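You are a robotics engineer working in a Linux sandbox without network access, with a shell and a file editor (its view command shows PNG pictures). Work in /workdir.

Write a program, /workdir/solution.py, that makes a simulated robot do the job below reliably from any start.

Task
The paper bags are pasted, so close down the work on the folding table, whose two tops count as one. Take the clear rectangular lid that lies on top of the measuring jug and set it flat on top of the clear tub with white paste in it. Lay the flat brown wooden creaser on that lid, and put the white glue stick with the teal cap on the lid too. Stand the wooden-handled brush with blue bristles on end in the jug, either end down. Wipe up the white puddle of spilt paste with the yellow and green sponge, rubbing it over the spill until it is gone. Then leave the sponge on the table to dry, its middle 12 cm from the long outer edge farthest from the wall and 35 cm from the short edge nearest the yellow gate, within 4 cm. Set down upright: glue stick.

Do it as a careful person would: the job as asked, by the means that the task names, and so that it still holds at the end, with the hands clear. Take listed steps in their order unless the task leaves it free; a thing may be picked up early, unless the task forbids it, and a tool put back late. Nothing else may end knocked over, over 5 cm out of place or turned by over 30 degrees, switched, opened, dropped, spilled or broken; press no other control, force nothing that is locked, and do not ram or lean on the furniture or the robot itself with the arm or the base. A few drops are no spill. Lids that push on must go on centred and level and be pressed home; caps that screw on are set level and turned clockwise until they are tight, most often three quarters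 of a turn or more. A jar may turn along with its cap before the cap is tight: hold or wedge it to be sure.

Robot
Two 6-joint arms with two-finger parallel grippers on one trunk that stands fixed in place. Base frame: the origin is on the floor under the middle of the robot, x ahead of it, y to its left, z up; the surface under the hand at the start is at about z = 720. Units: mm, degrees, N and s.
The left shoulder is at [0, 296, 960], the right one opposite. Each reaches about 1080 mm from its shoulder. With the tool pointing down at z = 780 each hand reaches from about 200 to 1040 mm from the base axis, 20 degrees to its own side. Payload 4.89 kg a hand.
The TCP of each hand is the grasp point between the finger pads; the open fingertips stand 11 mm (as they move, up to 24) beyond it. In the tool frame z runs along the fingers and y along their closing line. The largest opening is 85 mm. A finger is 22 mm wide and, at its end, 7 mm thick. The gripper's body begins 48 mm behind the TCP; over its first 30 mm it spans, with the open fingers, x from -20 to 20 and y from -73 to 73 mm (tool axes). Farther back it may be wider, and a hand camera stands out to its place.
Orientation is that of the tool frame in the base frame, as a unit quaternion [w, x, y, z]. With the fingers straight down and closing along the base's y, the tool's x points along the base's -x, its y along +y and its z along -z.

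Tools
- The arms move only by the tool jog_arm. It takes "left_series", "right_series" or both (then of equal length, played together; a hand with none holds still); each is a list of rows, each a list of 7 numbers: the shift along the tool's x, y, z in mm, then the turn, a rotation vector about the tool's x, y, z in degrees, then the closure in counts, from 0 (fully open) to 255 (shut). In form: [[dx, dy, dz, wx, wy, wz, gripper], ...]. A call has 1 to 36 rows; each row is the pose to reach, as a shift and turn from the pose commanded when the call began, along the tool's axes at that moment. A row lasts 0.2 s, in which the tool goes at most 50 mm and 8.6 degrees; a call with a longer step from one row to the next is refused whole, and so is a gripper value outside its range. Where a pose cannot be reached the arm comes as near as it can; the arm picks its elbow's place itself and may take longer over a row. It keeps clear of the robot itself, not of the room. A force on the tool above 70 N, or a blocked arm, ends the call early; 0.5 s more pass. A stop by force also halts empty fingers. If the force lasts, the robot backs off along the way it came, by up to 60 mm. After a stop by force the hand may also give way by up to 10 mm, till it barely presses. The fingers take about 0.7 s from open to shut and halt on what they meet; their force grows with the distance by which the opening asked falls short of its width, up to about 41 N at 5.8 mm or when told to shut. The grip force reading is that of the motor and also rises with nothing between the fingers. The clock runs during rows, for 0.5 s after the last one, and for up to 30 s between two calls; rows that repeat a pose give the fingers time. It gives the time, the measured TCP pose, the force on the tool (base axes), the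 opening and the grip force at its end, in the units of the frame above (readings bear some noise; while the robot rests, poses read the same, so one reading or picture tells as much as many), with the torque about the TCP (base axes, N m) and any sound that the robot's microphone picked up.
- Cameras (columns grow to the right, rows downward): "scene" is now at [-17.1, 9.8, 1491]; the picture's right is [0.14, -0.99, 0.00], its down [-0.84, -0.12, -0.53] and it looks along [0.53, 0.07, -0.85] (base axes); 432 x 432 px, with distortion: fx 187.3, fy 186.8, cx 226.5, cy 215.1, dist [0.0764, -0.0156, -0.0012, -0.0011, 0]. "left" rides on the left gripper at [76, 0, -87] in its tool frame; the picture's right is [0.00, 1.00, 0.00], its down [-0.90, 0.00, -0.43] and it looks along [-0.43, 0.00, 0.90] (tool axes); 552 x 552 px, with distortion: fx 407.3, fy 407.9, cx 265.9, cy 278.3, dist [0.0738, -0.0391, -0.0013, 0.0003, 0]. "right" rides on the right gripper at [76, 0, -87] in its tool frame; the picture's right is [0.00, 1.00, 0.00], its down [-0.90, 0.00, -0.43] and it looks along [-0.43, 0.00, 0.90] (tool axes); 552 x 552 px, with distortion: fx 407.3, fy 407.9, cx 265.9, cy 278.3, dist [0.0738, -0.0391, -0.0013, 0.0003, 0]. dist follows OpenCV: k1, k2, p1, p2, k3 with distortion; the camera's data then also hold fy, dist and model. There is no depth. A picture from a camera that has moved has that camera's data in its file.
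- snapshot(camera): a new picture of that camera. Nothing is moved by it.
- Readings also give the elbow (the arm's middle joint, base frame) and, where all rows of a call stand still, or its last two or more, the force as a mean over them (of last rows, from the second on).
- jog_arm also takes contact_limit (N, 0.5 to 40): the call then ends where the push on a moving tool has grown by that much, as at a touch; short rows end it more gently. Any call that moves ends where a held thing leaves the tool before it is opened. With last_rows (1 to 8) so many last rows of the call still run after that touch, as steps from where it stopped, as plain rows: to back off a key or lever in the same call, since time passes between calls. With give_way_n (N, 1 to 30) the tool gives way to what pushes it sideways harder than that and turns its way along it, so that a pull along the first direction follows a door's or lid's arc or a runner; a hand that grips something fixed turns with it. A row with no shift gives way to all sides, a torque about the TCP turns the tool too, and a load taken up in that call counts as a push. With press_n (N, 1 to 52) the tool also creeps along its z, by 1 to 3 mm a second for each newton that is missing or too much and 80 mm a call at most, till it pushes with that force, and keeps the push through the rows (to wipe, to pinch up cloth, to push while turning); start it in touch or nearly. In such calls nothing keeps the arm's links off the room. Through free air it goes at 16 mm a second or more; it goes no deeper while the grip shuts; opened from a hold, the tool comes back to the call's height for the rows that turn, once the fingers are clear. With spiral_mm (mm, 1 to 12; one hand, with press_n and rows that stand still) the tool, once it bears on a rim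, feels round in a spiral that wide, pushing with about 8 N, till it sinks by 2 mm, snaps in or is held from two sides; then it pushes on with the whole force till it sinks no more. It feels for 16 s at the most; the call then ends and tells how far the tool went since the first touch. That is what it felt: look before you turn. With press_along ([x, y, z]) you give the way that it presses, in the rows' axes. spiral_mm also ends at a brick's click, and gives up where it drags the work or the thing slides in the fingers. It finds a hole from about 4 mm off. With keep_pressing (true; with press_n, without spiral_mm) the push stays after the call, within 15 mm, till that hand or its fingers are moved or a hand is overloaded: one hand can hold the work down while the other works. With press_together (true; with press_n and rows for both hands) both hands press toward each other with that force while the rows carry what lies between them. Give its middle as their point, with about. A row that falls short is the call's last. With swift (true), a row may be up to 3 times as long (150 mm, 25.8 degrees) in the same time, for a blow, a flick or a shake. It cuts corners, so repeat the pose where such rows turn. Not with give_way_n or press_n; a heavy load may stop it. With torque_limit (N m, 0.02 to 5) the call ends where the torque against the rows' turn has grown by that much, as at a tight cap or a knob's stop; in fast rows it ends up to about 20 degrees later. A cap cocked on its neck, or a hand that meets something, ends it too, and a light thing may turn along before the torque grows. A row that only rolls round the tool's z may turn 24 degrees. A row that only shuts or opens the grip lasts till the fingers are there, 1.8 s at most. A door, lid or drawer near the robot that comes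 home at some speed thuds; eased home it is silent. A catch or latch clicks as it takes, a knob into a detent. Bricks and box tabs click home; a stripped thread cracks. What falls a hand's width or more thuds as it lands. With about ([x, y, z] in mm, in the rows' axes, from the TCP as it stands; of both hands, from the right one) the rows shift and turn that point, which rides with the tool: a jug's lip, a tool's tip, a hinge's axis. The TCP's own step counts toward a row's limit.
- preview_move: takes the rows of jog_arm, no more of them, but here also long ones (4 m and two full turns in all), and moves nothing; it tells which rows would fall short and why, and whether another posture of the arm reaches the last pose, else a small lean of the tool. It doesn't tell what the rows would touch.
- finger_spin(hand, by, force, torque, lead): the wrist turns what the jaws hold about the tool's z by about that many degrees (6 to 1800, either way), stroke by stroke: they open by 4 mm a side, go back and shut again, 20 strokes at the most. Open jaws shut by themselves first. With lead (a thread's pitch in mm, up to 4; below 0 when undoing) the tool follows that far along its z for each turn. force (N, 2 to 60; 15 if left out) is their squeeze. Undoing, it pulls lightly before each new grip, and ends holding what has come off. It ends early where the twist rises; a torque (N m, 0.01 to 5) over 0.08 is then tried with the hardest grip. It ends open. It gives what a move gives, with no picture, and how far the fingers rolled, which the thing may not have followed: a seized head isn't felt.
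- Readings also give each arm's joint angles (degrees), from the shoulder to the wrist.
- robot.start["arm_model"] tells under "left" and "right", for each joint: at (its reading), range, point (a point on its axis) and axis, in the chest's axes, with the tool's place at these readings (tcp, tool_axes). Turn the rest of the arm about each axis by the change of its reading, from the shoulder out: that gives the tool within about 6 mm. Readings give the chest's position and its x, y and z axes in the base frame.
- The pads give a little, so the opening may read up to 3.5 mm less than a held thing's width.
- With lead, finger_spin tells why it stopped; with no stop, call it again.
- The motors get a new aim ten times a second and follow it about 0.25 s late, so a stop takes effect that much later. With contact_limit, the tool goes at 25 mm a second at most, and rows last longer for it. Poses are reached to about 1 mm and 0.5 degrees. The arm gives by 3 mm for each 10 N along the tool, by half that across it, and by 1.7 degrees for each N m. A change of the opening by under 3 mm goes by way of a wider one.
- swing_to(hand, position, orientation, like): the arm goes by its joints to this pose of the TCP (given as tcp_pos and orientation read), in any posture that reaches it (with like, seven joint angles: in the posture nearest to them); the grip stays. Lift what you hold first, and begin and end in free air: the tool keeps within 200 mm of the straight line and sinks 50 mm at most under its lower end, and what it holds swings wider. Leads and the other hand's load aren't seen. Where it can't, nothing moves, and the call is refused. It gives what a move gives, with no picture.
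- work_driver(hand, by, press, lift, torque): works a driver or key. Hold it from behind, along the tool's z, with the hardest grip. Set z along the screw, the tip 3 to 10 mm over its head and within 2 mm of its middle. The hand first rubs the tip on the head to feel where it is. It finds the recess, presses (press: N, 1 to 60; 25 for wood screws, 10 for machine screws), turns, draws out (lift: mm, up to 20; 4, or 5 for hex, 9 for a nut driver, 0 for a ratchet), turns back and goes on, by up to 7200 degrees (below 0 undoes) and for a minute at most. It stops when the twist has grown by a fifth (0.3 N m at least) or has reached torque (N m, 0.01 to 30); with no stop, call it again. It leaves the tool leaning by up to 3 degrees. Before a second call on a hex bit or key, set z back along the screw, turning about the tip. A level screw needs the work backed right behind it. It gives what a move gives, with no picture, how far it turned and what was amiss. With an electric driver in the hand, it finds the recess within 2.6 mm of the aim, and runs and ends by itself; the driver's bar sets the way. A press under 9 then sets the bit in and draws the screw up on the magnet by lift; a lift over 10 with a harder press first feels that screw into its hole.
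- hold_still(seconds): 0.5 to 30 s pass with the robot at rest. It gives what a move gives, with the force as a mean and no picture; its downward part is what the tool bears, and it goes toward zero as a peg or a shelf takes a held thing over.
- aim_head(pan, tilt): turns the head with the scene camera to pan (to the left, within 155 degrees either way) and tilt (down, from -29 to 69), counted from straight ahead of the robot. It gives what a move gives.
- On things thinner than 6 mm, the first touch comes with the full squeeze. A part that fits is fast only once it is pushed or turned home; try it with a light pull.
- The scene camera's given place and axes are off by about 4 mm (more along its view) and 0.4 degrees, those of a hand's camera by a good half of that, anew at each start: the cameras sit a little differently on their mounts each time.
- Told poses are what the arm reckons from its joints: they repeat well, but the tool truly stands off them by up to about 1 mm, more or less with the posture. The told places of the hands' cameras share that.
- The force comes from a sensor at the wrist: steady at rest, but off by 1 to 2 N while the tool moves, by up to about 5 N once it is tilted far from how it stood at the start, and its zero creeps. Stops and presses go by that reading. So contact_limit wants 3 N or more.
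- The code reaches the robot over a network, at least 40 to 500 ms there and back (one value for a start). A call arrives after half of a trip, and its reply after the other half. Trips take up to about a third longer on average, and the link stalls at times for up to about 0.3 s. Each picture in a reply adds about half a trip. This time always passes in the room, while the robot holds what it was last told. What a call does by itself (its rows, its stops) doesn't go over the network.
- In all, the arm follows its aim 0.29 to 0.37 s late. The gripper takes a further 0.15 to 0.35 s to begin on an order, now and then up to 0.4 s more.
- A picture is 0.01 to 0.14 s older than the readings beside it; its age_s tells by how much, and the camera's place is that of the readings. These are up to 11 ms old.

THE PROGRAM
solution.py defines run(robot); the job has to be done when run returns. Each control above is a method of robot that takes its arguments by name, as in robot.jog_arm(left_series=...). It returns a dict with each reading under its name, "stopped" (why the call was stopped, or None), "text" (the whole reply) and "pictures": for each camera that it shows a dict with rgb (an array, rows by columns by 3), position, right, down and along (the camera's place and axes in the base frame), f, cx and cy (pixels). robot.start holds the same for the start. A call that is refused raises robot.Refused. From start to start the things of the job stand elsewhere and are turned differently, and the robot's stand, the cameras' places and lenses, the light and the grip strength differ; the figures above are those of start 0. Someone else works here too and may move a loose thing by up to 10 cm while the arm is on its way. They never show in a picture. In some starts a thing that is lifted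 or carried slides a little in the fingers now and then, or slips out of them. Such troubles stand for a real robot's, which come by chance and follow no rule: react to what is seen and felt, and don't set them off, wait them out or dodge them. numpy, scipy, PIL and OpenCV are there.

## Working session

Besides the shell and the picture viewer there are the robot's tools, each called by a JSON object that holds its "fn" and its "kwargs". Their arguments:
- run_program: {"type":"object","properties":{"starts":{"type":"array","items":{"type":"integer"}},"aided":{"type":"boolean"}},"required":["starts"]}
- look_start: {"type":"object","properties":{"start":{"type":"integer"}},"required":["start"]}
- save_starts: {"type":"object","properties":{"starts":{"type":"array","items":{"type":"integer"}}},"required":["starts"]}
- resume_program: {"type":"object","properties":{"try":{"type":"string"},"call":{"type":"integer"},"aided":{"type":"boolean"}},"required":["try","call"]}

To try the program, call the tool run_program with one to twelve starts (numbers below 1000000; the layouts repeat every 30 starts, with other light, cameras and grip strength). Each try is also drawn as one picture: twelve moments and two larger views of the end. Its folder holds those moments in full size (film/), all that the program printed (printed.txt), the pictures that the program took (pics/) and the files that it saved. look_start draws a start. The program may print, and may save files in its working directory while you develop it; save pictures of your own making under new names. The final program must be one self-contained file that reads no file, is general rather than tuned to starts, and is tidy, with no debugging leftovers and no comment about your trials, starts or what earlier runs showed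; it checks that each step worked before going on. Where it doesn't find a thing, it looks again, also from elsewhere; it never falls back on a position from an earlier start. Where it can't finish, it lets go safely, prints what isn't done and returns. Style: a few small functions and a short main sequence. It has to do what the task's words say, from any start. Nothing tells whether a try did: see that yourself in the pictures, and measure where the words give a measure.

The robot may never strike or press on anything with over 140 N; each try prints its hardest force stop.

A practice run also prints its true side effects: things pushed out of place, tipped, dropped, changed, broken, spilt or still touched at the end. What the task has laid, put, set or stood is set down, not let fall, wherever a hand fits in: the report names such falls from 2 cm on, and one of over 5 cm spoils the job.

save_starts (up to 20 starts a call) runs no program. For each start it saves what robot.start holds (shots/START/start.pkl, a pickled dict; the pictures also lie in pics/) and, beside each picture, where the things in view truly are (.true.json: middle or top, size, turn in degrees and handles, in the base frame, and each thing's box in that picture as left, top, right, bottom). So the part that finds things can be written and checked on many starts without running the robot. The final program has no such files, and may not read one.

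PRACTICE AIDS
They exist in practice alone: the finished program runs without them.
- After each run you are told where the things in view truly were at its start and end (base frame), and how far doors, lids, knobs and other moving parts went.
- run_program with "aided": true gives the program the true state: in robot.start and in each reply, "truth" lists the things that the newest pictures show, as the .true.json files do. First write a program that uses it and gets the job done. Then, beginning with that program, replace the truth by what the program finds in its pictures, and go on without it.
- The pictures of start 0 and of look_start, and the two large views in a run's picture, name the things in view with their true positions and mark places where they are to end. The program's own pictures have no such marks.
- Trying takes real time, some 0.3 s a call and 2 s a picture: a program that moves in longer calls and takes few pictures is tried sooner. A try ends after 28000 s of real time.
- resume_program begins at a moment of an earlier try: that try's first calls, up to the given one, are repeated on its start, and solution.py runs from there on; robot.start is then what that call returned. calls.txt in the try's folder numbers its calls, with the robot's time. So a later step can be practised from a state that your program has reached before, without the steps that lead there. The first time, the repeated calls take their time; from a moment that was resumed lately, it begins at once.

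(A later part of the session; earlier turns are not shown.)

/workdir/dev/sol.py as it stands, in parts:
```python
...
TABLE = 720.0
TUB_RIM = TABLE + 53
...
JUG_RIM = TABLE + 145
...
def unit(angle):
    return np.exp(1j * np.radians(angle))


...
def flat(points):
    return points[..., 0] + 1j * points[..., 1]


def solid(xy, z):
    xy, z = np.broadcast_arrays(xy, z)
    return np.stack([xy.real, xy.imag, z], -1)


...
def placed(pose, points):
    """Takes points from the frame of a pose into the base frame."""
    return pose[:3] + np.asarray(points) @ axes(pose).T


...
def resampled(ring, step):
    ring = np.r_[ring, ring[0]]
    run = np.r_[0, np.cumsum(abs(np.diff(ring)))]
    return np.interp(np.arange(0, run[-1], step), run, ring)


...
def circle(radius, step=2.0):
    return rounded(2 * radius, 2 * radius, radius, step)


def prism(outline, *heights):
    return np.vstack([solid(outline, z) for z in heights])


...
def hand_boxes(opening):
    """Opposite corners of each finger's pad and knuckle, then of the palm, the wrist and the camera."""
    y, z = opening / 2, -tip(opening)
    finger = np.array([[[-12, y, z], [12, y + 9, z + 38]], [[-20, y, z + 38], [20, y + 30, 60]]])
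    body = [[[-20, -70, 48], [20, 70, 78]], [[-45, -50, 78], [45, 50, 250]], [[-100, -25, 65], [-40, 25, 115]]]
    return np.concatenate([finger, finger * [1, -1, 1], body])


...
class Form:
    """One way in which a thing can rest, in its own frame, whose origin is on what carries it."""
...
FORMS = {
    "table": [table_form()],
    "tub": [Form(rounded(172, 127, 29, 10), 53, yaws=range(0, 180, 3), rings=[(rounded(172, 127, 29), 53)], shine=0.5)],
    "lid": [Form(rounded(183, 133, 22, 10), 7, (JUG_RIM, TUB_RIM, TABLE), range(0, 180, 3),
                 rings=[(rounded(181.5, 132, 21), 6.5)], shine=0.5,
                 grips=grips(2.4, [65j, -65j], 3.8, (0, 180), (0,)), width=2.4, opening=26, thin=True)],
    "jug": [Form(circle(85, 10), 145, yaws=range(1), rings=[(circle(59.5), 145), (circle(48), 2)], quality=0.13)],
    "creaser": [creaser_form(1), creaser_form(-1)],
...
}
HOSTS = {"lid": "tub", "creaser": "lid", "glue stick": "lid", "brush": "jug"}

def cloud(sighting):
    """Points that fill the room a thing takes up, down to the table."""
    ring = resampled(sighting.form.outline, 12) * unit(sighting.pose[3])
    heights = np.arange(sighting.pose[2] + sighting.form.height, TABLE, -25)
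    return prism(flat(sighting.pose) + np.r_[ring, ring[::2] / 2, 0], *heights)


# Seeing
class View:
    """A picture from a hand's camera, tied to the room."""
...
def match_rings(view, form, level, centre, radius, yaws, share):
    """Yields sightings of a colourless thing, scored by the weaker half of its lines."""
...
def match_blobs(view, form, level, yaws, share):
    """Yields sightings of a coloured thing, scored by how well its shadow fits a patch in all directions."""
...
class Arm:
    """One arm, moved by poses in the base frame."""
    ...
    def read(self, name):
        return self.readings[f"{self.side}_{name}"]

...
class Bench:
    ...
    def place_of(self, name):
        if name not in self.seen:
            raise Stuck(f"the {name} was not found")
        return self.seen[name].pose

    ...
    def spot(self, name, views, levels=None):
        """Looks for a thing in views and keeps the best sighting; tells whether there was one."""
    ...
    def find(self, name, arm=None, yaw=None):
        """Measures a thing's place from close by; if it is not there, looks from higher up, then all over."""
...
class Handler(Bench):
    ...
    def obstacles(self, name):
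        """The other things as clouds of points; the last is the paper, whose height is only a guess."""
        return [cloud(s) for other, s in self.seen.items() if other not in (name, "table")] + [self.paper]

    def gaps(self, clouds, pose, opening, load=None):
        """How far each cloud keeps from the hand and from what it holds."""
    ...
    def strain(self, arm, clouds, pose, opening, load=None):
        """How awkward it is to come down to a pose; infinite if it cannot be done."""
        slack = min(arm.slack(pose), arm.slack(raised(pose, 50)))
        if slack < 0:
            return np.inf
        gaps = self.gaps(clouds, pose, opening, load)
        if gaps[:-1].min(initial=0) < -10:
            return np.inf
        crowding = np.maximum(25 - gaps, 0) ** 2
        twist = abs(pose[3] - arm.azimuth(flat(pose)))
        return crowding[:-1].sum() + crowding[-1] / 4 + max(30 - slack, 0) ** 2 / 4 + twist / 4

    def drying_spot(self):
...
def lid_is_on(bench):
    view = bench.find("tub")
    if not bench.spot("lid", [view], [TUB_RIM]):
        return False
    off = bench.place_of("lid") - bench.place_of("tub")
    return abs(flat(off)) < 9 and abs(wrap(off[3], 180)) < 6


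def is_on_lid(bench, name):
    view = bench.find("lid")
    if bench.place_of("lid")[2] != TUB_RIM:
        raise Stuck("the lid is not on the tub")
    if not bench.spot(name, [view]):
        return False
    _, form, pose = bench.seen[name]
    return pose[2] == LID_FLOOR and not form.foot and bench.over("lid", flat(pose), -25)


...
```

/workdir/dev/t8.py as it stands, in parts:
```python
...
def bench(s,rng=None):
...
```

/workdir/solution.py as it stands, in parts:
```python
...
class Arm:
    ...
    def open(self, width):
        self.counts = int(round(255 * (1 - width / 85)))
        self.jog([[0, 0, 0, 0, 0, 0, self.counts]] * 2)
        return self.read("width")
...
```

```bash
cd /workdir/dev && python - <<'E'
s=open('sol.py').read()
def rep(a,b):
    global s
    assert s.count(a)==1,(s.count(a),a)
    s=s.replace(a,b)
rep('''    ring = resampled(sighting.form.outline, 12) * unit(sighting.pose[3])
    heights = np.arange(sighting.pose[2] + sighting.form.height, TABLE, -25)
    return prism(flat(sighting.pose) + np.r_[ring, ring[::2] / 2, 0], *heights)
''','''    ring = resampled(sighting.form.outline, 12)
    top = placed(sighting.pose, solid(np.r_[ring, ring[::2] / 2, 0], sighting.form.height))
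    points = np.vstack([top - [0, 0, depth] for depth in range(0, 225, 25)])
    return points[points[:, 2] > TABLE]
''')
rep('Form(circle(85, 10), 145','Form(circle(63, 10), 145')
rep('"creaser": "lid", "glue stick": "lid"','"creaser": "tub", "glue stick": "tub"')
rep('''        """The other things as clouds of points; the last is the paper, whose height is only a guess."""
        return [cloud(s) for other, s in self.seen.items() if other not in (name, "table")] + [self.paper]
''','''        """The other things as clouds of points; the last is guesswork: the paper's height and the jug's handle."""
        clouds = [cloud(sighting) for other, sighting in self.seen.items() if other not in (name, "table")]
        handle = prism(flat(self.seen["jug"].pose) + circle(100, 15), JUG_RIM - 15, JUG_RIM - 50, JUG_RIM - 85) if "jug" in self.seen else self.paper
        return clouds + [np.vstack([self.paper, handle])]
''')
rep('''        return crowding[:-1].sum() + crowding[-1] / 4 + max(30 - slack, 0) ** 2 / 4 + twist / 4
''','''        crossing = max(-arm.sign * pose[1], 0)
        return crowding[:-1].sum() + crowding[-1] / 4 + max(30 - slack, 0) ** 2 / 4 + twist / 4 + crossing / 2
''')
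rep('''    view = bench.find("lid")
    if bench.place_of("lid")[2] != TUB_RIM:
''','''    view = bench.find("tub")
    if not bench.spot("lid", [view], [TUB_RIM]):
''')
open('sol.py','w').write(s)
E
cat > tail.py <<'E'


# ---- practice logging only ----
import pickle as _pk, time as _tm, traceback as _tb, builtins as _bi
_LOG, _T = [], [0.0]
def _dbg(*a):
    with open('debug.txt', 'a') as f: _bi.print(f'[{_T[0]:.0f}]', *a, file=f)
def print(*a):
    _bi.print(f'[{_T[0]:.0f}]', *a); _dbg('PRINT', *a)
def _r(x): return np.round(x, 1).tolist()
_jog = Arm.jog
def _jog2(self, rows, **o):
    st = _jog(self, rows, **o); _T[0] = self.readings['time']; _N[0] += 1
    _dbg(f'    #{_N[0]} {self.side[0]} {len(rows)} rows {o or ""} ->', _r(self.pose()), 'F', self.read('force'), 'w', self.read('width'), self.read('grip_force'), (st or '')[:110], self.readings.pop('sound', '') or '')
    return st
Arm.jog = _jog2
_N = [0]
def _view2(self):
    r = self.robot.snapshot(camera=self.side); _N[0] += 1
    pic = r['pictures'][self.side]
    who = [f.name for f in _tb.extract_stack()[:-1] if f.name not in ('<lambda>', '<listcomp>')][-3:]
    _LOG.append(dict(tag=f'{_T[0]:.0f}s ' + '/'.join(who[-2:]), side=self.side, pose=self.pose(), width=self.read('width'), pic=pic, truth=r.get('truth')))
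    _dbg(f'  PIC {len(_LOG) - 1} #{_N[0]}', '/'.join(who), *[f"| {t['name']} {t.get('centre')} {t.get('yaw')} {t.get('tilt')}" for t in r.get('truth', []) if 'centre' in t])
    corners = [list(product(*box.T)) for box in hand_boxes(self.read("width"))[:4]]
    return View(pic, placed(self.pose(), np.reshape(corners, (2, -1, 3))))
Arm.view = _view2
def _wrapm(cls, name, say):
    f = getattr(cls, name)
    def g(self, *a, **k):
        out = f(self, *a, **k); _dbg(name, say(self, out, *a, **k)); return out
    setattr(cls, name, g)
_wrapm(Bench, 'spot', lambda b, out, n, *a: f"{n} " + (f"form{FORMS[n].index(b.seen[n].form)} score {b.seen[n].score:.2f} {_r(b.seen[n].pose)}" if out else 'NONE'))
def _st(b, out, n, view):
    _, form, pose = b.seen[n]; y = np.array([pose[3]])
    fs = list(match_rings(view, form, pose[2], flat(pose), 9, y, 0.0) if form.rings else match_blobs(view, form, pose[2], y, 0.01))
    return f"{n} {out} " + str([(round(float(s.score), 2), round(float(abs(flat(s.pose - pose))), 1)) for s in sorted(fs, key=lambda s: -s.score)[:2]])
_wrapm(Bench, 'still_there', _st)
_wrapm(Bench, 'stains', lambda b, out, *a: f"{len(out)} mm2 at {np.round(out.mean()) if len(out) else ''}")
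_wrapm(Handler, 'plan_grip', lambda b, p, n, *a: f"{n} {p.arm.side} cost {p.cost:.0f} {_r(p.pose)} gaps {np.round(b.gaps(b.obstacles(n), p.pose, b.seen[n].form.opening))}")
_wrapm(Arm, 'feel_down', lambda a, out, *k: out if out is None else round(out, 1))
_run = run
def run(robot):
    t0 = _tm.process_time()
    try:
        _run(robot)
    except Exception:
        print(_tb.format_exc()[-900:])
    finally:
        _dbg('cpu', round(_tm.process_time() - t0)); _pk.dump(_LOG, open('log.pkl', 'wb'))
E
cat > mk.sh <<'E'
cd /workdir && cat dev/sol.py dev/tail.py > solution.py && python -c "import solution"
E
sh mk.sh
```

```text
(no output)
```

{"fn": "run_program", "kwargs": {"starts": [0]}}

```text
start 0: the program ran to its end; ended at 437 s after 188 calls; force stops 0; side effects: sponge was laid on the spill, not wiped over it; picture: runs/010_start0/film.png
truly, at the start (base frame, mm): tub lid middle [593.0, -364.0, 868.0], turned 67.0 degrees; paste tub middle [646.0, 68.0, 747.0], turned -173.0 degrees; wooden creaser middle [626.0, 226.0, 724.0], turned 30.0 degrees; glue stick middle [854.0, 260.0, 768.0], turned 28.0 degrees; paste brush middle [557.0, -116.0, 726.0], turned -148.0 degrees; measuring jug middle [599.0, -351.0, 792.0], turned 67.0 degrees; sponge middle [385.0, -2.0, 736.0]; folding table top [761.0, 150.0, 720.0], turned -90.0 degrees
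truly, at the end (base frame, mm): tub lid middle [642.0, 67.0, 777.0], turned -173.0 degrees; paste tub middle [646.0, 68.0, 747.0], turned -173.0 degrees; wooden creaser middle [670.0, 68.0, 781.0], turned -29.0 degrees; glue stick middle [598.0, 38.0, 825.0], turned -69.0 degrees; paste brush middle [581.0, -204.0, 726.0], turned -136.0 degrees; measuring jug middle [598.0, -351.0, 792.0], turned 67.0 degrees; sponge middle [385.0, -2.0, 736.0]
[135] Trying again: it slipped out of the fingers
[208] Trying again: the fingers missed the brush
[259] Trying again: the arm did not get where it was sent
[301] Trying again: the arm did not get where it was sent
[336] Trying again: the arm did not get where it was sent
[369] Trying again: the arm did not get where it was sent
[402] Trying again: the arm did not get where it was sent
[416] Not done: brush in the jug (it did not work in several tries)
[431] Trying again: the arm did not get where it was sent
[436] Trying again: row 1 steps farther than a row can; nothing moved
[437] solution.py", line 560, in look
    arm.travel(arm.viewpoint(xy, max(height, FREE_AIR + 105), yaw))
    ~~~~~~~~~~^^^^^^^^^^^^^^^^^^^^^^^^^^^^^^^^^^^^^^^^^^^^^^^^^^^^^
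  File "solution.py", line 457, in travel
    self.go(*above, pose, step=30 if self.load else 45)
    ~~~~~~~^^^^^^^^^^^^^^^^^^^^^^^^^^^^^^^^^^^^^^^^^^^^
  File "solution.py", line 451, in go
    if self.move(*poses, step=step) or np.linalg.norm(self.pose() - poses[-1]) > 10:
       ~~~~~~~~~^^^^^^^^^^^^^^^^^^^
  File "solution.py", line 440, in move
    turns = Rotation.from_matrix([frame.T @ axes(p) * [-1, 1, -1] for p in part]).as_rotvec(degrees=True)
            ~~~~~~~~~~~~~~~~~~~~^^^^^^^^^^^^^^^^^^^^^^^^^^^^^^^^^^^^^^^^^^^^^^^^^
  File "scipy/spatial/transform/_rotation.pyx", line 1128, in scipy.spatial.transform._rotation.Rotation.from_matrix
ValueError: Expected `matrix` to have shape (3, 3) or (N, 3, 3), got (0,)
```

```bash
cd /workdir && cut -c1-210 runs/010_start0/debug.txt | sed -n 1,215p
```

```text
[3]     #1 l 12 rows  -> [419.4, 459.8, 1079.7, 0.0, 0.0] F [-0.1, -0.2, -0.2] w 85.2 0.0  
[5]     #2 r 5 rows  -> [574.9, -301.7, 1127.6, -1.8, -13.0] F [1.0, 0.2, 0.7] w 85.2 0.1  
[5]   PIC 0 #3 take_stock/survey/look
[8]     #4 r 9 rows  -> [700.2, -106.6, 1134.5, 15.1, -6.9] F [0.3, 0.5, 0.5] w 85.2 0.0  
[8]   PIC 1 #5 take_stock/survey/look
[12]     #6 r 14 rows  -> [421.1, -461.4, 1080.5, 0.1, -0.2] F [0.3, -0.1, 0.6] w 85.2 0.0  
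[15]     #7 l 11 rows  -> [573.2, 156.5, 1128.0, -13.7, -13.0] F [0.0, 0.7, 0.1] w 85.2 0.0  
[15]   PIC 2 #8 take_stock/survey/look
[18]     #9 l 9 rows  -> [781.4, 300.9, 1133.5, 1.1, -7.0] F [-0.4, 0.3, -0.3] w 85.2 0.1  
[18]   PIC 3 #10 take_stock/survey/look
[18] spot table form0 score 1.86 [457.6, -302.6, 720.0, -0.8, 0.0]
[18] spot tub form0 score 2.06 [643.8, 64.9, 720.0, 7.1, 0.0]
[18] spot lid form0 score 1.74 [590.6, -367.7, 865.0, 66.9, 0.0]
[18] spot creaser form0 score 5.52 [625.6, 225.4, 720.0, 66.0, 0.0]
[18] spot glue stick form0 score 8.30 [852.5, 256.5, 720.0, 0.0, 0.0]
[18] spot brush form0 score 3.54 [554.3, -119.1, 720.0, 32.0, 0.0]
[18] spot sponge form0 score 4.63 [382.5, -3.1, 720.0, 80.0, 0.0]
[31]     #11 l 10 rows  -> [694.9, 45.7, 979.4, -20.0, -12.8] F [-0.2, 0.1, 0.1] w 85.2 0.0  
[31]   PIC 4 #12 find/close_up/look
[31] spot tub form0 score 2.08 [643.5, 66.4, 720.0, 7.1, 0.0]
[31] spot lid NONE
[36]     #13 l 15 rows  -> [420.2, 459.1, 1082.1, 0.0, 0.0] F [-0.3, 0.1, -0.1] w 85.2 0.0  
[39]     #14 r 9 rows  -> [644.3, -375.3, 1060.3, -8.9, -12.8] F [0.8, 0.1, 0.9] w 85.2 0.1  
[39]   PIC 5 #15 find/close_up/look
[39] spot lid form0 score 1.80 [590.0, -366.0, 865.0, 66.6, 0.0]
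[39] plan_grip lid right cost 930 [530.3, -340.2, 892.6, -113.4, 0.0] gaps [ inf  10.  inf  inf 138.  inf  19.]
[45]     #16 r 18 rows  -> [529.8, -340.8, 943.1, -113.4, -0.0] F [0.0, -0.3, 0.5] w 25.7 0.1  
[45]   PIC 6 #17 put/pick/approach
[45] still_there lid True [(1.49, 2.8)]
[49]     #18 r 10 rows {'contact_limit': 4} -> [530.0, -340.5, 891.7, -113.4, 0.1] F [0.0, 0.6, 1.7] w 25.7 0.2 stopped in row 9 (right hand): the force on the tool changed by as much as was asked; the commande
[49] feel_down -0.4
[51]     #19 r 2 rows  -> [530.0, -340.5, 891.7, -113.4, -0.0] F [-0.1, 0.5, 1.5] w 25.7 0.0  
[52]     #20 r 2 rows  -> [530.2, -340.5, 892.1, -113.4, -0.0] F [0.4, 0.0, 0.9] w 2.4 34.9  
[58]     #21 r 24 rows  -> [650.5, 2.8, 844.6, 7.2, -0.3] F [0.4, -0.2, 0.5] w 2.4 34.8  
[58]   PIC 7 #22 put/lower/approach
[58] still_there tub True [(1.73, 1.2), (0.63, 7.9)]
[62]     #23 r 15 rows {'contact_limit': 4} -> [652.4, 1.6, 800.5, 7.2, 0.0] F [0.4, -0.1, 1.0] w 2.4 34.7 stopped in row 10 (right hand): the force on the tool changed by as much as was asked; the commanded po
[62] feel_down -0.1
[64]     #24 r 2 rows  -> [652.4, 1.6, 800.5, 7.2, 0.0] F [0.1, -0.4, 0.3] w 25.9 0.0  
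[66]     #25 r 3 rows  -> [652.0, 1.5, 850.0, 7.2, 0.0] F [-0.1, -0.2, 0.0] w 25.9 0.0  
[68]     #26 r 2 rows  -> [652.0, 1.4, 849.9, 7.2, 0.0] F [0.0, 0.2, 0.5] w 50.9 0.0  
[70]     #27 r 9 rows  -> [666.4, 79.7, 984.7, 29.7, -6.7] F [0.1, 0.4, 0.6] w 84.7 0.1  
[70]   PIC 8 #28 find/close_up/look
[70] spot tub form0 score 1.64 [644.5, 64.4, 720.0, 7.3, 0.0]
[70] spot lid form0 score 1.68 [639.5, 63.5, 773.0, 7.1, 0.0]
[73]     #29 r 4 rows  -> [667.7, 78.2, 984.6, 29.2, -7.2] F [0.4, 0.4, 0.7] w 84.7 0.0  
[73]   PIC 9 #30 find/close_up/look
[73] spot tub form0 score 1.66 [644.3, 64.3, 720.0, 7.2, 0.0]
[73] spot lid form0 score 1.69 [639.1, 63.3, 773.0, 7.1, 0.0]
[73] spot creaser form0 score 8.10 [626.5, 225.0, 720.0, 66.0, 0.0]
[78]     #31 r 17 rows  -> [421.2, -461.0, 1079.7, 0.3, 0.1] F [0.4, 0.5, 0.8] w 84.7 0.0  
[82]     #32 l 12 rows  -> [680.2, 218.8, 977.2, -6.0, -13.1] F [-0.2, 0.8, 0.5] w 85.2 0.0  
[82]   PIC 10 #33 find/close_up/look
[82] spot creaser form0 score 5.98 [626.2, 226.2, 720.0, 66.0, 0.0]
[82] plan_grip creaser left cost 1319 [621.1, 212.1, 737.7, 66.0, 0.0] gaps [ 26.  23.  inf 112. 140. 142. 130.]
[87]     #34 l 17 rows  -> [621.4, 212.3, 788.5, 65.9, 0.0] F [-0.8, 0.2, 0.4] w 85.2 0.0  
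[87]   PIC 11 #35 put/pick/approach
[87] still_there creaser True [(6.93, 2.4)]
[91]     #36 l 11 rows {'contact_limit': 4} -> [621.3, 212.4, 731.1, 65.9, 0.0] F [-0.3, 0.1, 1.0] w 85.2 0.4 stopped in row 9 (left hand): the force on the tool changed by as much as was asked; the commanded p
[91] feel_down -0.2
[92]     #37 l 2 rows  -> [621.2, 212.1, 737.3, 65.9, -0.2] F [-0.2, -0.3, 0.2] w 85.2 0.1  
[95]     #38 l 2 rows  -> [621.4, 212.0, 737.8, 65.9, -0.3] F [-0.5, -0.3, 0.4] w 66.7 40.2  
[99]     #39 l 16 rows  -> [656.0, 64.5, 837.8, 7.5, 0.2] F [-0.3, -0.1, 0.3] w 66.7 40.7  
[99]   PIC 12 #40 put/lower/approach
[99] still_there tub False [(0.83, 13.9), (0.6, 8.4)]
[102]     #41 l 9 rows  -> [698.8, 71.1, 978.3, 7.0, -13.0] F [-0.4, 0.1, -0.1] w 66.7 40.8  
[102]   PIC 13 #42 find/close_up/look
[102] spot tub form0 score 1.65 [643.7, 64.8, 720.0, 7.2, 0.0]
[106]     #43 l 12 rows  -> [655.5, 64.9, 839.6, 7.1, 0.0] F [-0.5, 0.0, 0.0] w 66.7 40.4  
[110]     #44 l 15 rows {'contact_limit': 4} -> [655.6, 65.1, 793.9, 7.1, -0.1] F [-0.8, -0.5, 1.1] w 66.7 40.9 stopped in row 9 (left hand): the force on the tool changed by as much as was asked; the commanded
[110] feel_down -0.3
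[111]     #45 l 2 rows  -> [655.6, 65.1, 794.0, 7.1, -0.1] F [-0.5, 0.0, 0.4] w 85.2 0.0  
[113]     #46 l 3 rows  -> [655.5, 65.3, 843.8, 7.1, -0.1] F [-0.3, -0.5, 0.5] w 85.2 0.0  
[116]     #47 l 10 rows  -> [694.8, 46.4, 977.7, -19.9, -13.1] F [-0.5, 0.2, 0.4] w 85.2 0.1  
[116]   PIC 14 #48 find/close_up/look
[116] spot tub form0 score 1.71 [644.5, 68.0, 720.0, 7.3, 0.0]
[116] spot lid form0 score 1.63 [638.4, 64.8, 773.0, 7.0, 0.0]
[116] spot creaser form0 score 4.57 [671.4, 66.2, 776.5, 6.0, 0.0]
[118]     #49 l 4 rows  -> [696.1, 49.5, 978.9, -19.3, -13.0] F [-0.1, 0.3, 0.0] w 85.2 0.1  
[118]   PIC 15 #50 find/close_up/look
[118] spot tub form0 score 1.69 [643.3, 65.8, 720.0, 7.2, 0.0]
[118] spot lid form0 score 1.61 [638.0, 64.6, 773.0, 7.0, 0.0]
[118] spot glue stick NONE
[122]     #51 l 9 rows  -> [845.9, 256.6, 1018.1, -2.5, -1.0] F [-0.5, -0.4, 0.3] w 85.2 0.0  
[122]   PIC 16 #52 find/close_up/look
[122] spot glue stick form0 score 5.80 [852.1, 256.9, 720.0, 0.0, 0.0]
[122] plan_grip glue stick left cost 1286 [852.1, 256.9, 802.7, -30.0, 0.0] gaps [110. 105.  inf 144.  inf  inf  22.]
[126]     #53 l 9 rows  -> [852.3, 256.6, 852.1, -30.0, 0.0] F [0.0, -0.1, 0.2] w 55.2 0.0  
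[126]   PIC 17 #54 put/pick/approach
[126] still_there glue stick True [(3.22, 1.7)]
[130]     #55 l 7 rows {'contact_limit': 4} -> [852.3, 257.4, 803.6, -30.0, 0.0] F [-0.3, -0.1, 0.3] w 55.2 0.1  
[130] feel_down None
[132]     #56 l 2 rows  -> [852.3, 257.3, 803.6, -30.0, 0.0] F [-0.5, -0.2, 0.4] w 24.7 41.0  
[135]     #57 l 20 rows  -> [755.4, 184.5, 901.4, -27.1, 0.0] F [0.5, 1.1, -1.5] w 0.0 33.1 stopped in row 13 (left hand): the held thing left the tool; the commanded pose is now the measured one 
[135] PRINT Trying again: it slipped out of the fingers
[137]     #58 l 2 rows  -> [756.2, 184.2, 903.6, -27.2, 0.1] F [-0.1, -0.5, -0.3] w 24.7 0.0  
[139]     #59 l 8 rows  -> [693.5, 46.8, 978.2, -20.3, -12.9] F [0.0, 0.3, 0.1] w 85.2 0.1  
[139]   PIC 18 #60 find/close_up/look
[139] spot tub form0 score 1.68 [643.6, 66.0, 720.0, 7.1, 0.0]
[139] spot lid form0 score 1.62 [638.3, 64.9, 773.0, 7.1, 0.0]
[139] spot glue stick form1 score 4.83 [782.0, 241.4, 720.0, 186.0, 0.0]
[143]     #61 l 9 rows  -> [836.0, 239.0, 977.3, -3.4, -13.3] F [0.0, -0.3, 0.2] w 85.2 0.1  
[143]   PIC 19 #62 find/close_up/look
[143] spot glue stick form1 score 3.31 [780.5, 240.7, 720.0, 186.0, 0.0]
[143] plan_grip glue stick right cost 1517 [746.4, 237.1, 747.6, 186.0, -45.0] gaps [25. 22. inf 58. inf inf 49.]
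[148]     #63 l 14 rows  -> [418.8, 460.0, 1077.1, 0.1, 0.2] F [0.2, 0.2, 0.2] w 85.2 0.1  
[153]     #64 r 24 rows  -> [709.0, 157.4, 986.9, 164.2, -39.6] F [-1.7, -1.9, -0.7] w 54.7 0.1  
[156]     #65 r 8 rows  -> [746.6, 237.3, 798.0, 186.4, -45.2] F [-2.2, -2.9, -0.7] w 54.7 0.2  
[156]   PIC 20 #66 put/pick/approach
[156] still_there glue stick True [(6.08, 3.8), (0.24, 65.5)]
[160]     #67 r 7 rows {'contact_limit': 4} -> [746.3, 236.8, 747.6, 185.8, -45.2] F [-2.6, -3.0, -0.4] w 54.7 0.1  
[160] feel_down None
[161]     #68 r 2 rows  -> [746.2, 236.8, 747.6, 185.8, -45.2] F [-2.4, -2.7, 0.0] w 25.2 41.3  
[167]     #69 r 21 rows  -> [588.1, 81.1, 898.7, 97.2, -45.1] F [0.5, -1.0, -1.0] w 24.7 41.3  
[167]   PIC 21 #70 put/lower/approach
[167] still_there tub False [(0.85, 2.7), (0.44, 3.9)]
[170]     #71 r 10 rows  -> [637.6, 120.8, 978.1, 97.2, -13.2] F [0.3, -0.2, -0.3] w 24.7 40.3  
[170]   PIC 22 #72 find/close_up/look
[170] spot tub form0 score 1.30 [647.4, 65.3, 720.0, 7.1, 0.0]
[174]     #73 r 13 rows  -> [591.0, 79.4, 896.4, 97.3, -44.9] F [0.2, -0.7, -0.7] w 24.7 40.7  
[178]     #74 r 14 rows  -> [598.6, 19.2, 885.0, 97.0, 44.9] F [-0.6, -2.7, 0.4] w 24.7 40.9  
[180]     #75 r 15 rows {'contact_limit': 4} -> [599.1, 18.9, 864.3, 97.1, 45.4] F [-1.0, -2.7, 2.0] w 24.7 40.8 stopped in row 5 (right hand): the force on the tool changed by as much as was asked; the command
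[180] feel_down 5.0
[182]     #76 r 2 rows  -> [599.1, 18.9, 864.4, 97.1, 45.4] F [-0.4, -3.0, 1.0] w 55.2 0.2  
[183]     #77 r 3 rows  -> [603.1, -15.9, 899.4, 97.1, 45.4] F [-0.6, -2.7, 0.8] w 55.2 0.1  
[185]     #78 r 2 rows  -> [602.9, -15.8, 899.4, 97.0, 45.4] F [-0.8, -3.1, 0.3] w 80.4 0.0  
[189]     #79 r 16 rows  -> [671.8, 79.1, 984.0, 29.4, -7.6] F [0.1, 0.2, 0.3] w 85.2 0.1  
[189]   PIC 23 #80 find/close_up/look
[189] spot tub form0 score 1.68 [644.7, 64.4, 720.0, 7.2, 0.0]
[189] spot lid form0 score 1.63 [639.6, 63.5, 773.0, 7.1, 0.0]
[189] spot glue stick form0 score 2.75 [595.3, 35.6, 776.5, 0.0, 0.0]
[194]     #81 r 14 rows  -> [644.4, -375.3, 1051.5, -8.3, -12.9] F [0.5, 0.2, 0.8] w 85.2 0.1  
[194]   PIC 24 #82 find/close_up/look
[194] spot jug form0 score 2.93 [589.1, -366.3, 720.0, -0.0, 0.0]
[197]     #83 r 10 rows  -> [607.6, -101.4, 977.7, 17.6, -12.7] F [0.7, 0.6, 1.0] w 85.2 0.0  
[197]   PIC 25 #84 find/close_up/look
[197] spot brush form0 score 3.72 [555.9, -118.4, 720.0, 32.0, 0.0]
[197] plan_grip brush right cost 1594 [614.5, -81.8, 747.0, 32.0, -15.0] gaps [ 15.   9. 111.  31.  28. 102.  91.]
[200]     #85 r 8 rows  -> [613.7, -82.7, 797.1, 31.9, -15.3] F [0.8, 0.3, 1.0] w 44.4 0.1  
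[200]   PIC 26 #86 stand_brush/pick/approach
[200] still_there brush True [(3.97, 1.5)]
[205]     #87 r 11 rows {'contact_limit': 4} -> [614.4, -82.1, 743.8, 32.2, -14.9] F [0.7, 0.3, 1.6] w 44.9 0.2 stopped in row 11 (right hand): the force on the tool changed by as much as was asked; the command
[205] feel_down -0.8
[206]     #88 r 2 rows  -> [614.5, -81.9, 745.9, 32.2, -14.9] F [1.0, 0.3, 0.4] w 44.4 0.0  
[208]     #89 r 2 rows  -> [614.5, -81.9, 745.9, 32.2, -14.9] F [0.9, 0.4, 0.6] w 0.0 30.0  
[208] PRINT Trying again: the fingers missed the brush
[209]     #90 r 2 rows  -> [614.7, -82.0, 746.3, 32.2, -14.9] F [1.0, 0.3, 0.5] w 24.7 0.1  
[213]     #91 r 15 rows  -> [643.1, -374.4, 1053.6, -8.8, -12.8] F [0.5, 0.5, 0.5] w 85.2 0.0  
[213]   PIC 27 #92 find/close_up/look
[213] spot jug form0 score 3.07 [589.2, -366.5, 720.0, 0.8, 0.0]
[216]     #93 r 10 rows  -> [607.6, -101.2, 978.3, 18.0, -13.4] F [0.1, 0.1, 0.4] w 85.2 0.0  
[216]   PIC 28 #94 find/close_up/look
[216] spot brush form0 score 3.84 [578.4, -206.8, 720.0, 44.0, 0.0]
[219]     #95 r 6 rows  -> [632.4, -198.9, 977.9, 8.5, -12.8] F [1.1, -0.3, 0.8] w 85.2 0.0  
[219]   PIC 29 #96 find/close_up/look
[219] spot brush form0 score 4.26 [577.9, -206.4, 720.0, 44.0, 0.0]
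[219] plan_grip brush right cost 951 [641.2, -145.2, 747.3, 44.0, -30.0] gaps [ 46.  40.  68.  63.  80. 161.  48.]
[223]     #97 r 12 rows  -> [640.2, -145.1, 796.6, 44.1, -30.1] F [1.7, -0.2, 0.9] w 44.4 0.0  
[223]   PIC 30 #98 stand_brush/pick/approach
[223] still_there brush True [(3.56, 2.9)]
[227]     #99 r 10 rows {'contact_limit': 4} -> [641.9, -144.9, 744.3, 44.0, -30.1] F [1.3, 0.2, 1.8] w 44.4 0.1 stopped in row 9 (right hand): the force on the tool changed by as much as was asked; the command
[227] feel_down -0.7
[228]     #100 r 2 rows  -> [642.1, -144.8, 746.3, 44.0, -30.0] F [1.2, 0.4, 0.7] w 44.4 0.1  
[230]     #101 r 2 rows  -> [642.1, -145.4, 746.4, 44.1, -30.1] F [1.2, -0.2, 0.6] w 17.5 40.0  
[235]     #102 r 18 rows  -> [681.2, -364.8, 922.5, 0.9, -29.7] F [1.4, -0.5, 1.1] w 17.5 40.9  
[235]   PIC 31 #103 stand_brush/lower/approach
[235] still_there jug False [(-0.68, 1.3)]
[237]     #104 r 7 rows  -> [643.5, -366.0, 1053.4, 0.3, -13.1] F [1.2, 0.0, 0.9] w 17.5 41.3  
[237]   PIC 32 #105 find/close_up/look
[237] spot jug NONE
[240]     #106 r 7 rows  -> [643.5, -375.2, 1158.3, -8.7, -13.0] F [0.6, 0.0, 0.5] w 17.5 40.6  
[240]   PIC 33 #107 approach/find/look
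[240] spot jug NONE
[244]     #108 l 11 rows  -> [573.4, 156.7, 1127.6, -13.7, -13.3] F [-0.5, 0.8, 0.6] w 85.2 0.0  
[244]   PIC 34 #109 find/survey/look
[247]     #110 l 9 rows  -> [781.2, 300.4, 1135.2, 1.2, -6.8] F [-0.2, 0.5, -0.1] w 85.2 0.1  
[247]   PIC 35 #111 find/survey/look
[247] spot jug form0 score 1.16 [616.5, 77.5, 720.0, 2.5, 0.0]
[251]     #112 l 12 rows  -> [420.4, 459.7, 1080.0, 0.1, -0.2] F [-0.6, -0.5, 0.5] w 85.2 0.0  
[256]     #113 r 19 rows  -> [670.6, 78.7, 1052.7, 0.9, -12.9] F [0.2, -0.1, 0.2] w 17.5 41.3  
[256]   PIC 36 #114 find/close_up/look
[256] spot jug NONE
[259]     #115 l 13 rows  -> [607.5, 133.8, 1123.9, -17.7, -9.8] F [-12.8, 9.4, 2.0] w 84.7 0.2  
[259] PRINT Trying again: the arm did not get where it was sent
[263]     #116 r 17 rows  -> [641.0, -144.6, 775.7, 43.7, -30.0] F [1.5, -0.7, 0.7] w 17.5 40.5  
[266]     #117 r 15 rows {'contact_limit': 4} -> [642.6, -145.0, 746.3, 44.2, -30.4] F [1.7, -0.5, 1.6] w 17.5 40.4 stopped in row 9 (right hand): the force on the tool changed by as much as was asked; the comm
[266] feel_down -0.1
[268]     #118 r 2 rows  -> [642.6, -145.0, 746.3, 44.2, -30.4] F [1.4, 0.2, 1.2] w 44.4 0.1  
[270]     #119 r 3 rows  -> [659.8, -127.6, 789.7, 44.2, -30.4] F [1.4, -0.3, 0.8] w 44.4 0.1  
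[274]     #120 r 17 rows  -> [420.3, -461.2, 1077.9, 0.3, -0.1] F [-0.2, 0.4, 0.5] w 84.7 0.0  
[276]     #121 l 6 rows  -> [671.0, 61.9, 1050.6, -18.1, -14.1] F [0.3, 0.0, -0.2] w 85.2 0.1  
[276]   PIC 37 #122 find/close_up/look
[276] spot jug form0 score 1.12 [626.1, 73.0, 720.0, 0.7, 0.0]
[279]     #123 l 10 rows  -> [577.4, -204.8, 992.0, -41.2, -0.9] F [-0.4, 0.2, 0.0] w 85.2 0.1  
[279]   PIC 38 #124 find/close_up/look
[279] spot brush form0 score 4.43 [578.4, -205.3, 720.0, 44.0, 0.0]
[279] plan_grip brush right cost 2103 [641.7, -144.2, 747.3, 44.0, -30.0] gaps [ 45.  40.  43.  62.  79. 161.  18.]
[285]     #125 l 19 rows  -> [417.1, 459.4, 1080.1, 0.2, -0.1] F [-0.4, -0.4, -0.2] w 85.2 0.0  
[289]     #126 r 15 rows  -> [644.3, -146.0, 798.0, 44.0, -30.0] F [1.3, 0.1, 1.1] w 43.9 0.0  
[289]   PIC 39 #127 stand_brush/pick/approach
[289] still_there brush True [(1.35, 2.6)]
[293]     #128 r 11 rows {'contact_limit': 4} -> [641.1, -144.3, 744.3, 44.0, -30.0] F [1.2, 0.1, 1.8] w 43.9 0.3 stopped in row 10 (right hand): the force on the tool changed by as much as was asked; the comma
[293] feel_down -0.7
[294]     #129 r 2 rows  -> [641.2, -144.2, 746.6, 44.0, -29.9] F [1.6, 0.1, 0.4] w 43.9 0.2  
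[296]     #130 r 2 rows  -> [641.2, -144.2, 746.5, 44.0, -30.0] F [1.7, -0.1, 0.4] w 17.5 40.6  
[301]     #131 r 19 rows  -> [687.5, 55.8, 922.6, 0.4, -29.7] F [1.5, -0.1, 0.9] w 17.5 40.8  
[301] PRINT Trying again: the arm did not get where it was sent
[306]     #132 r 17 rows  -> [640.8, -144.0, 776.4, 44.2, -30.0] F [1.2, 0.1, 0.7] w 17.5 41.2  
[309]     #133 r 15 rows {'contact_limit': 4} -> [641.2, -145.0, 746.4, 44.2, -30.1] F [1.7, -0.1, 1.8] w 17.5 40.6 stopped in row 9 (right hand): the force on the tool changed by as much as was asked; the comm
[309] feel_down -0.1
[310]     #134 r 2 rows  -> [641.1, -145.0, 746.5, 44.2, -30.1] F [1.5, 0.1, 1.0] w 44.4 0.2  
[312]     #135 r 3 rows  -> [659.4, -127.2, 789.8, 43.6, -30.3] F [1.0, 0.0, 0.7] w 44.4 0.0  
[315]     #136 r 13 rows  -> [640.9, 81.4, 1060.1, 31.3, -7.0] F [0.5, 0.2, 0.7] w 85.2 0.0  
[315]   PIC 40 #137 find/close_up/look
[315] spot jug form0 score 1.43 [619.3, 60.9, 720.0, -1.2, 0.0]
```

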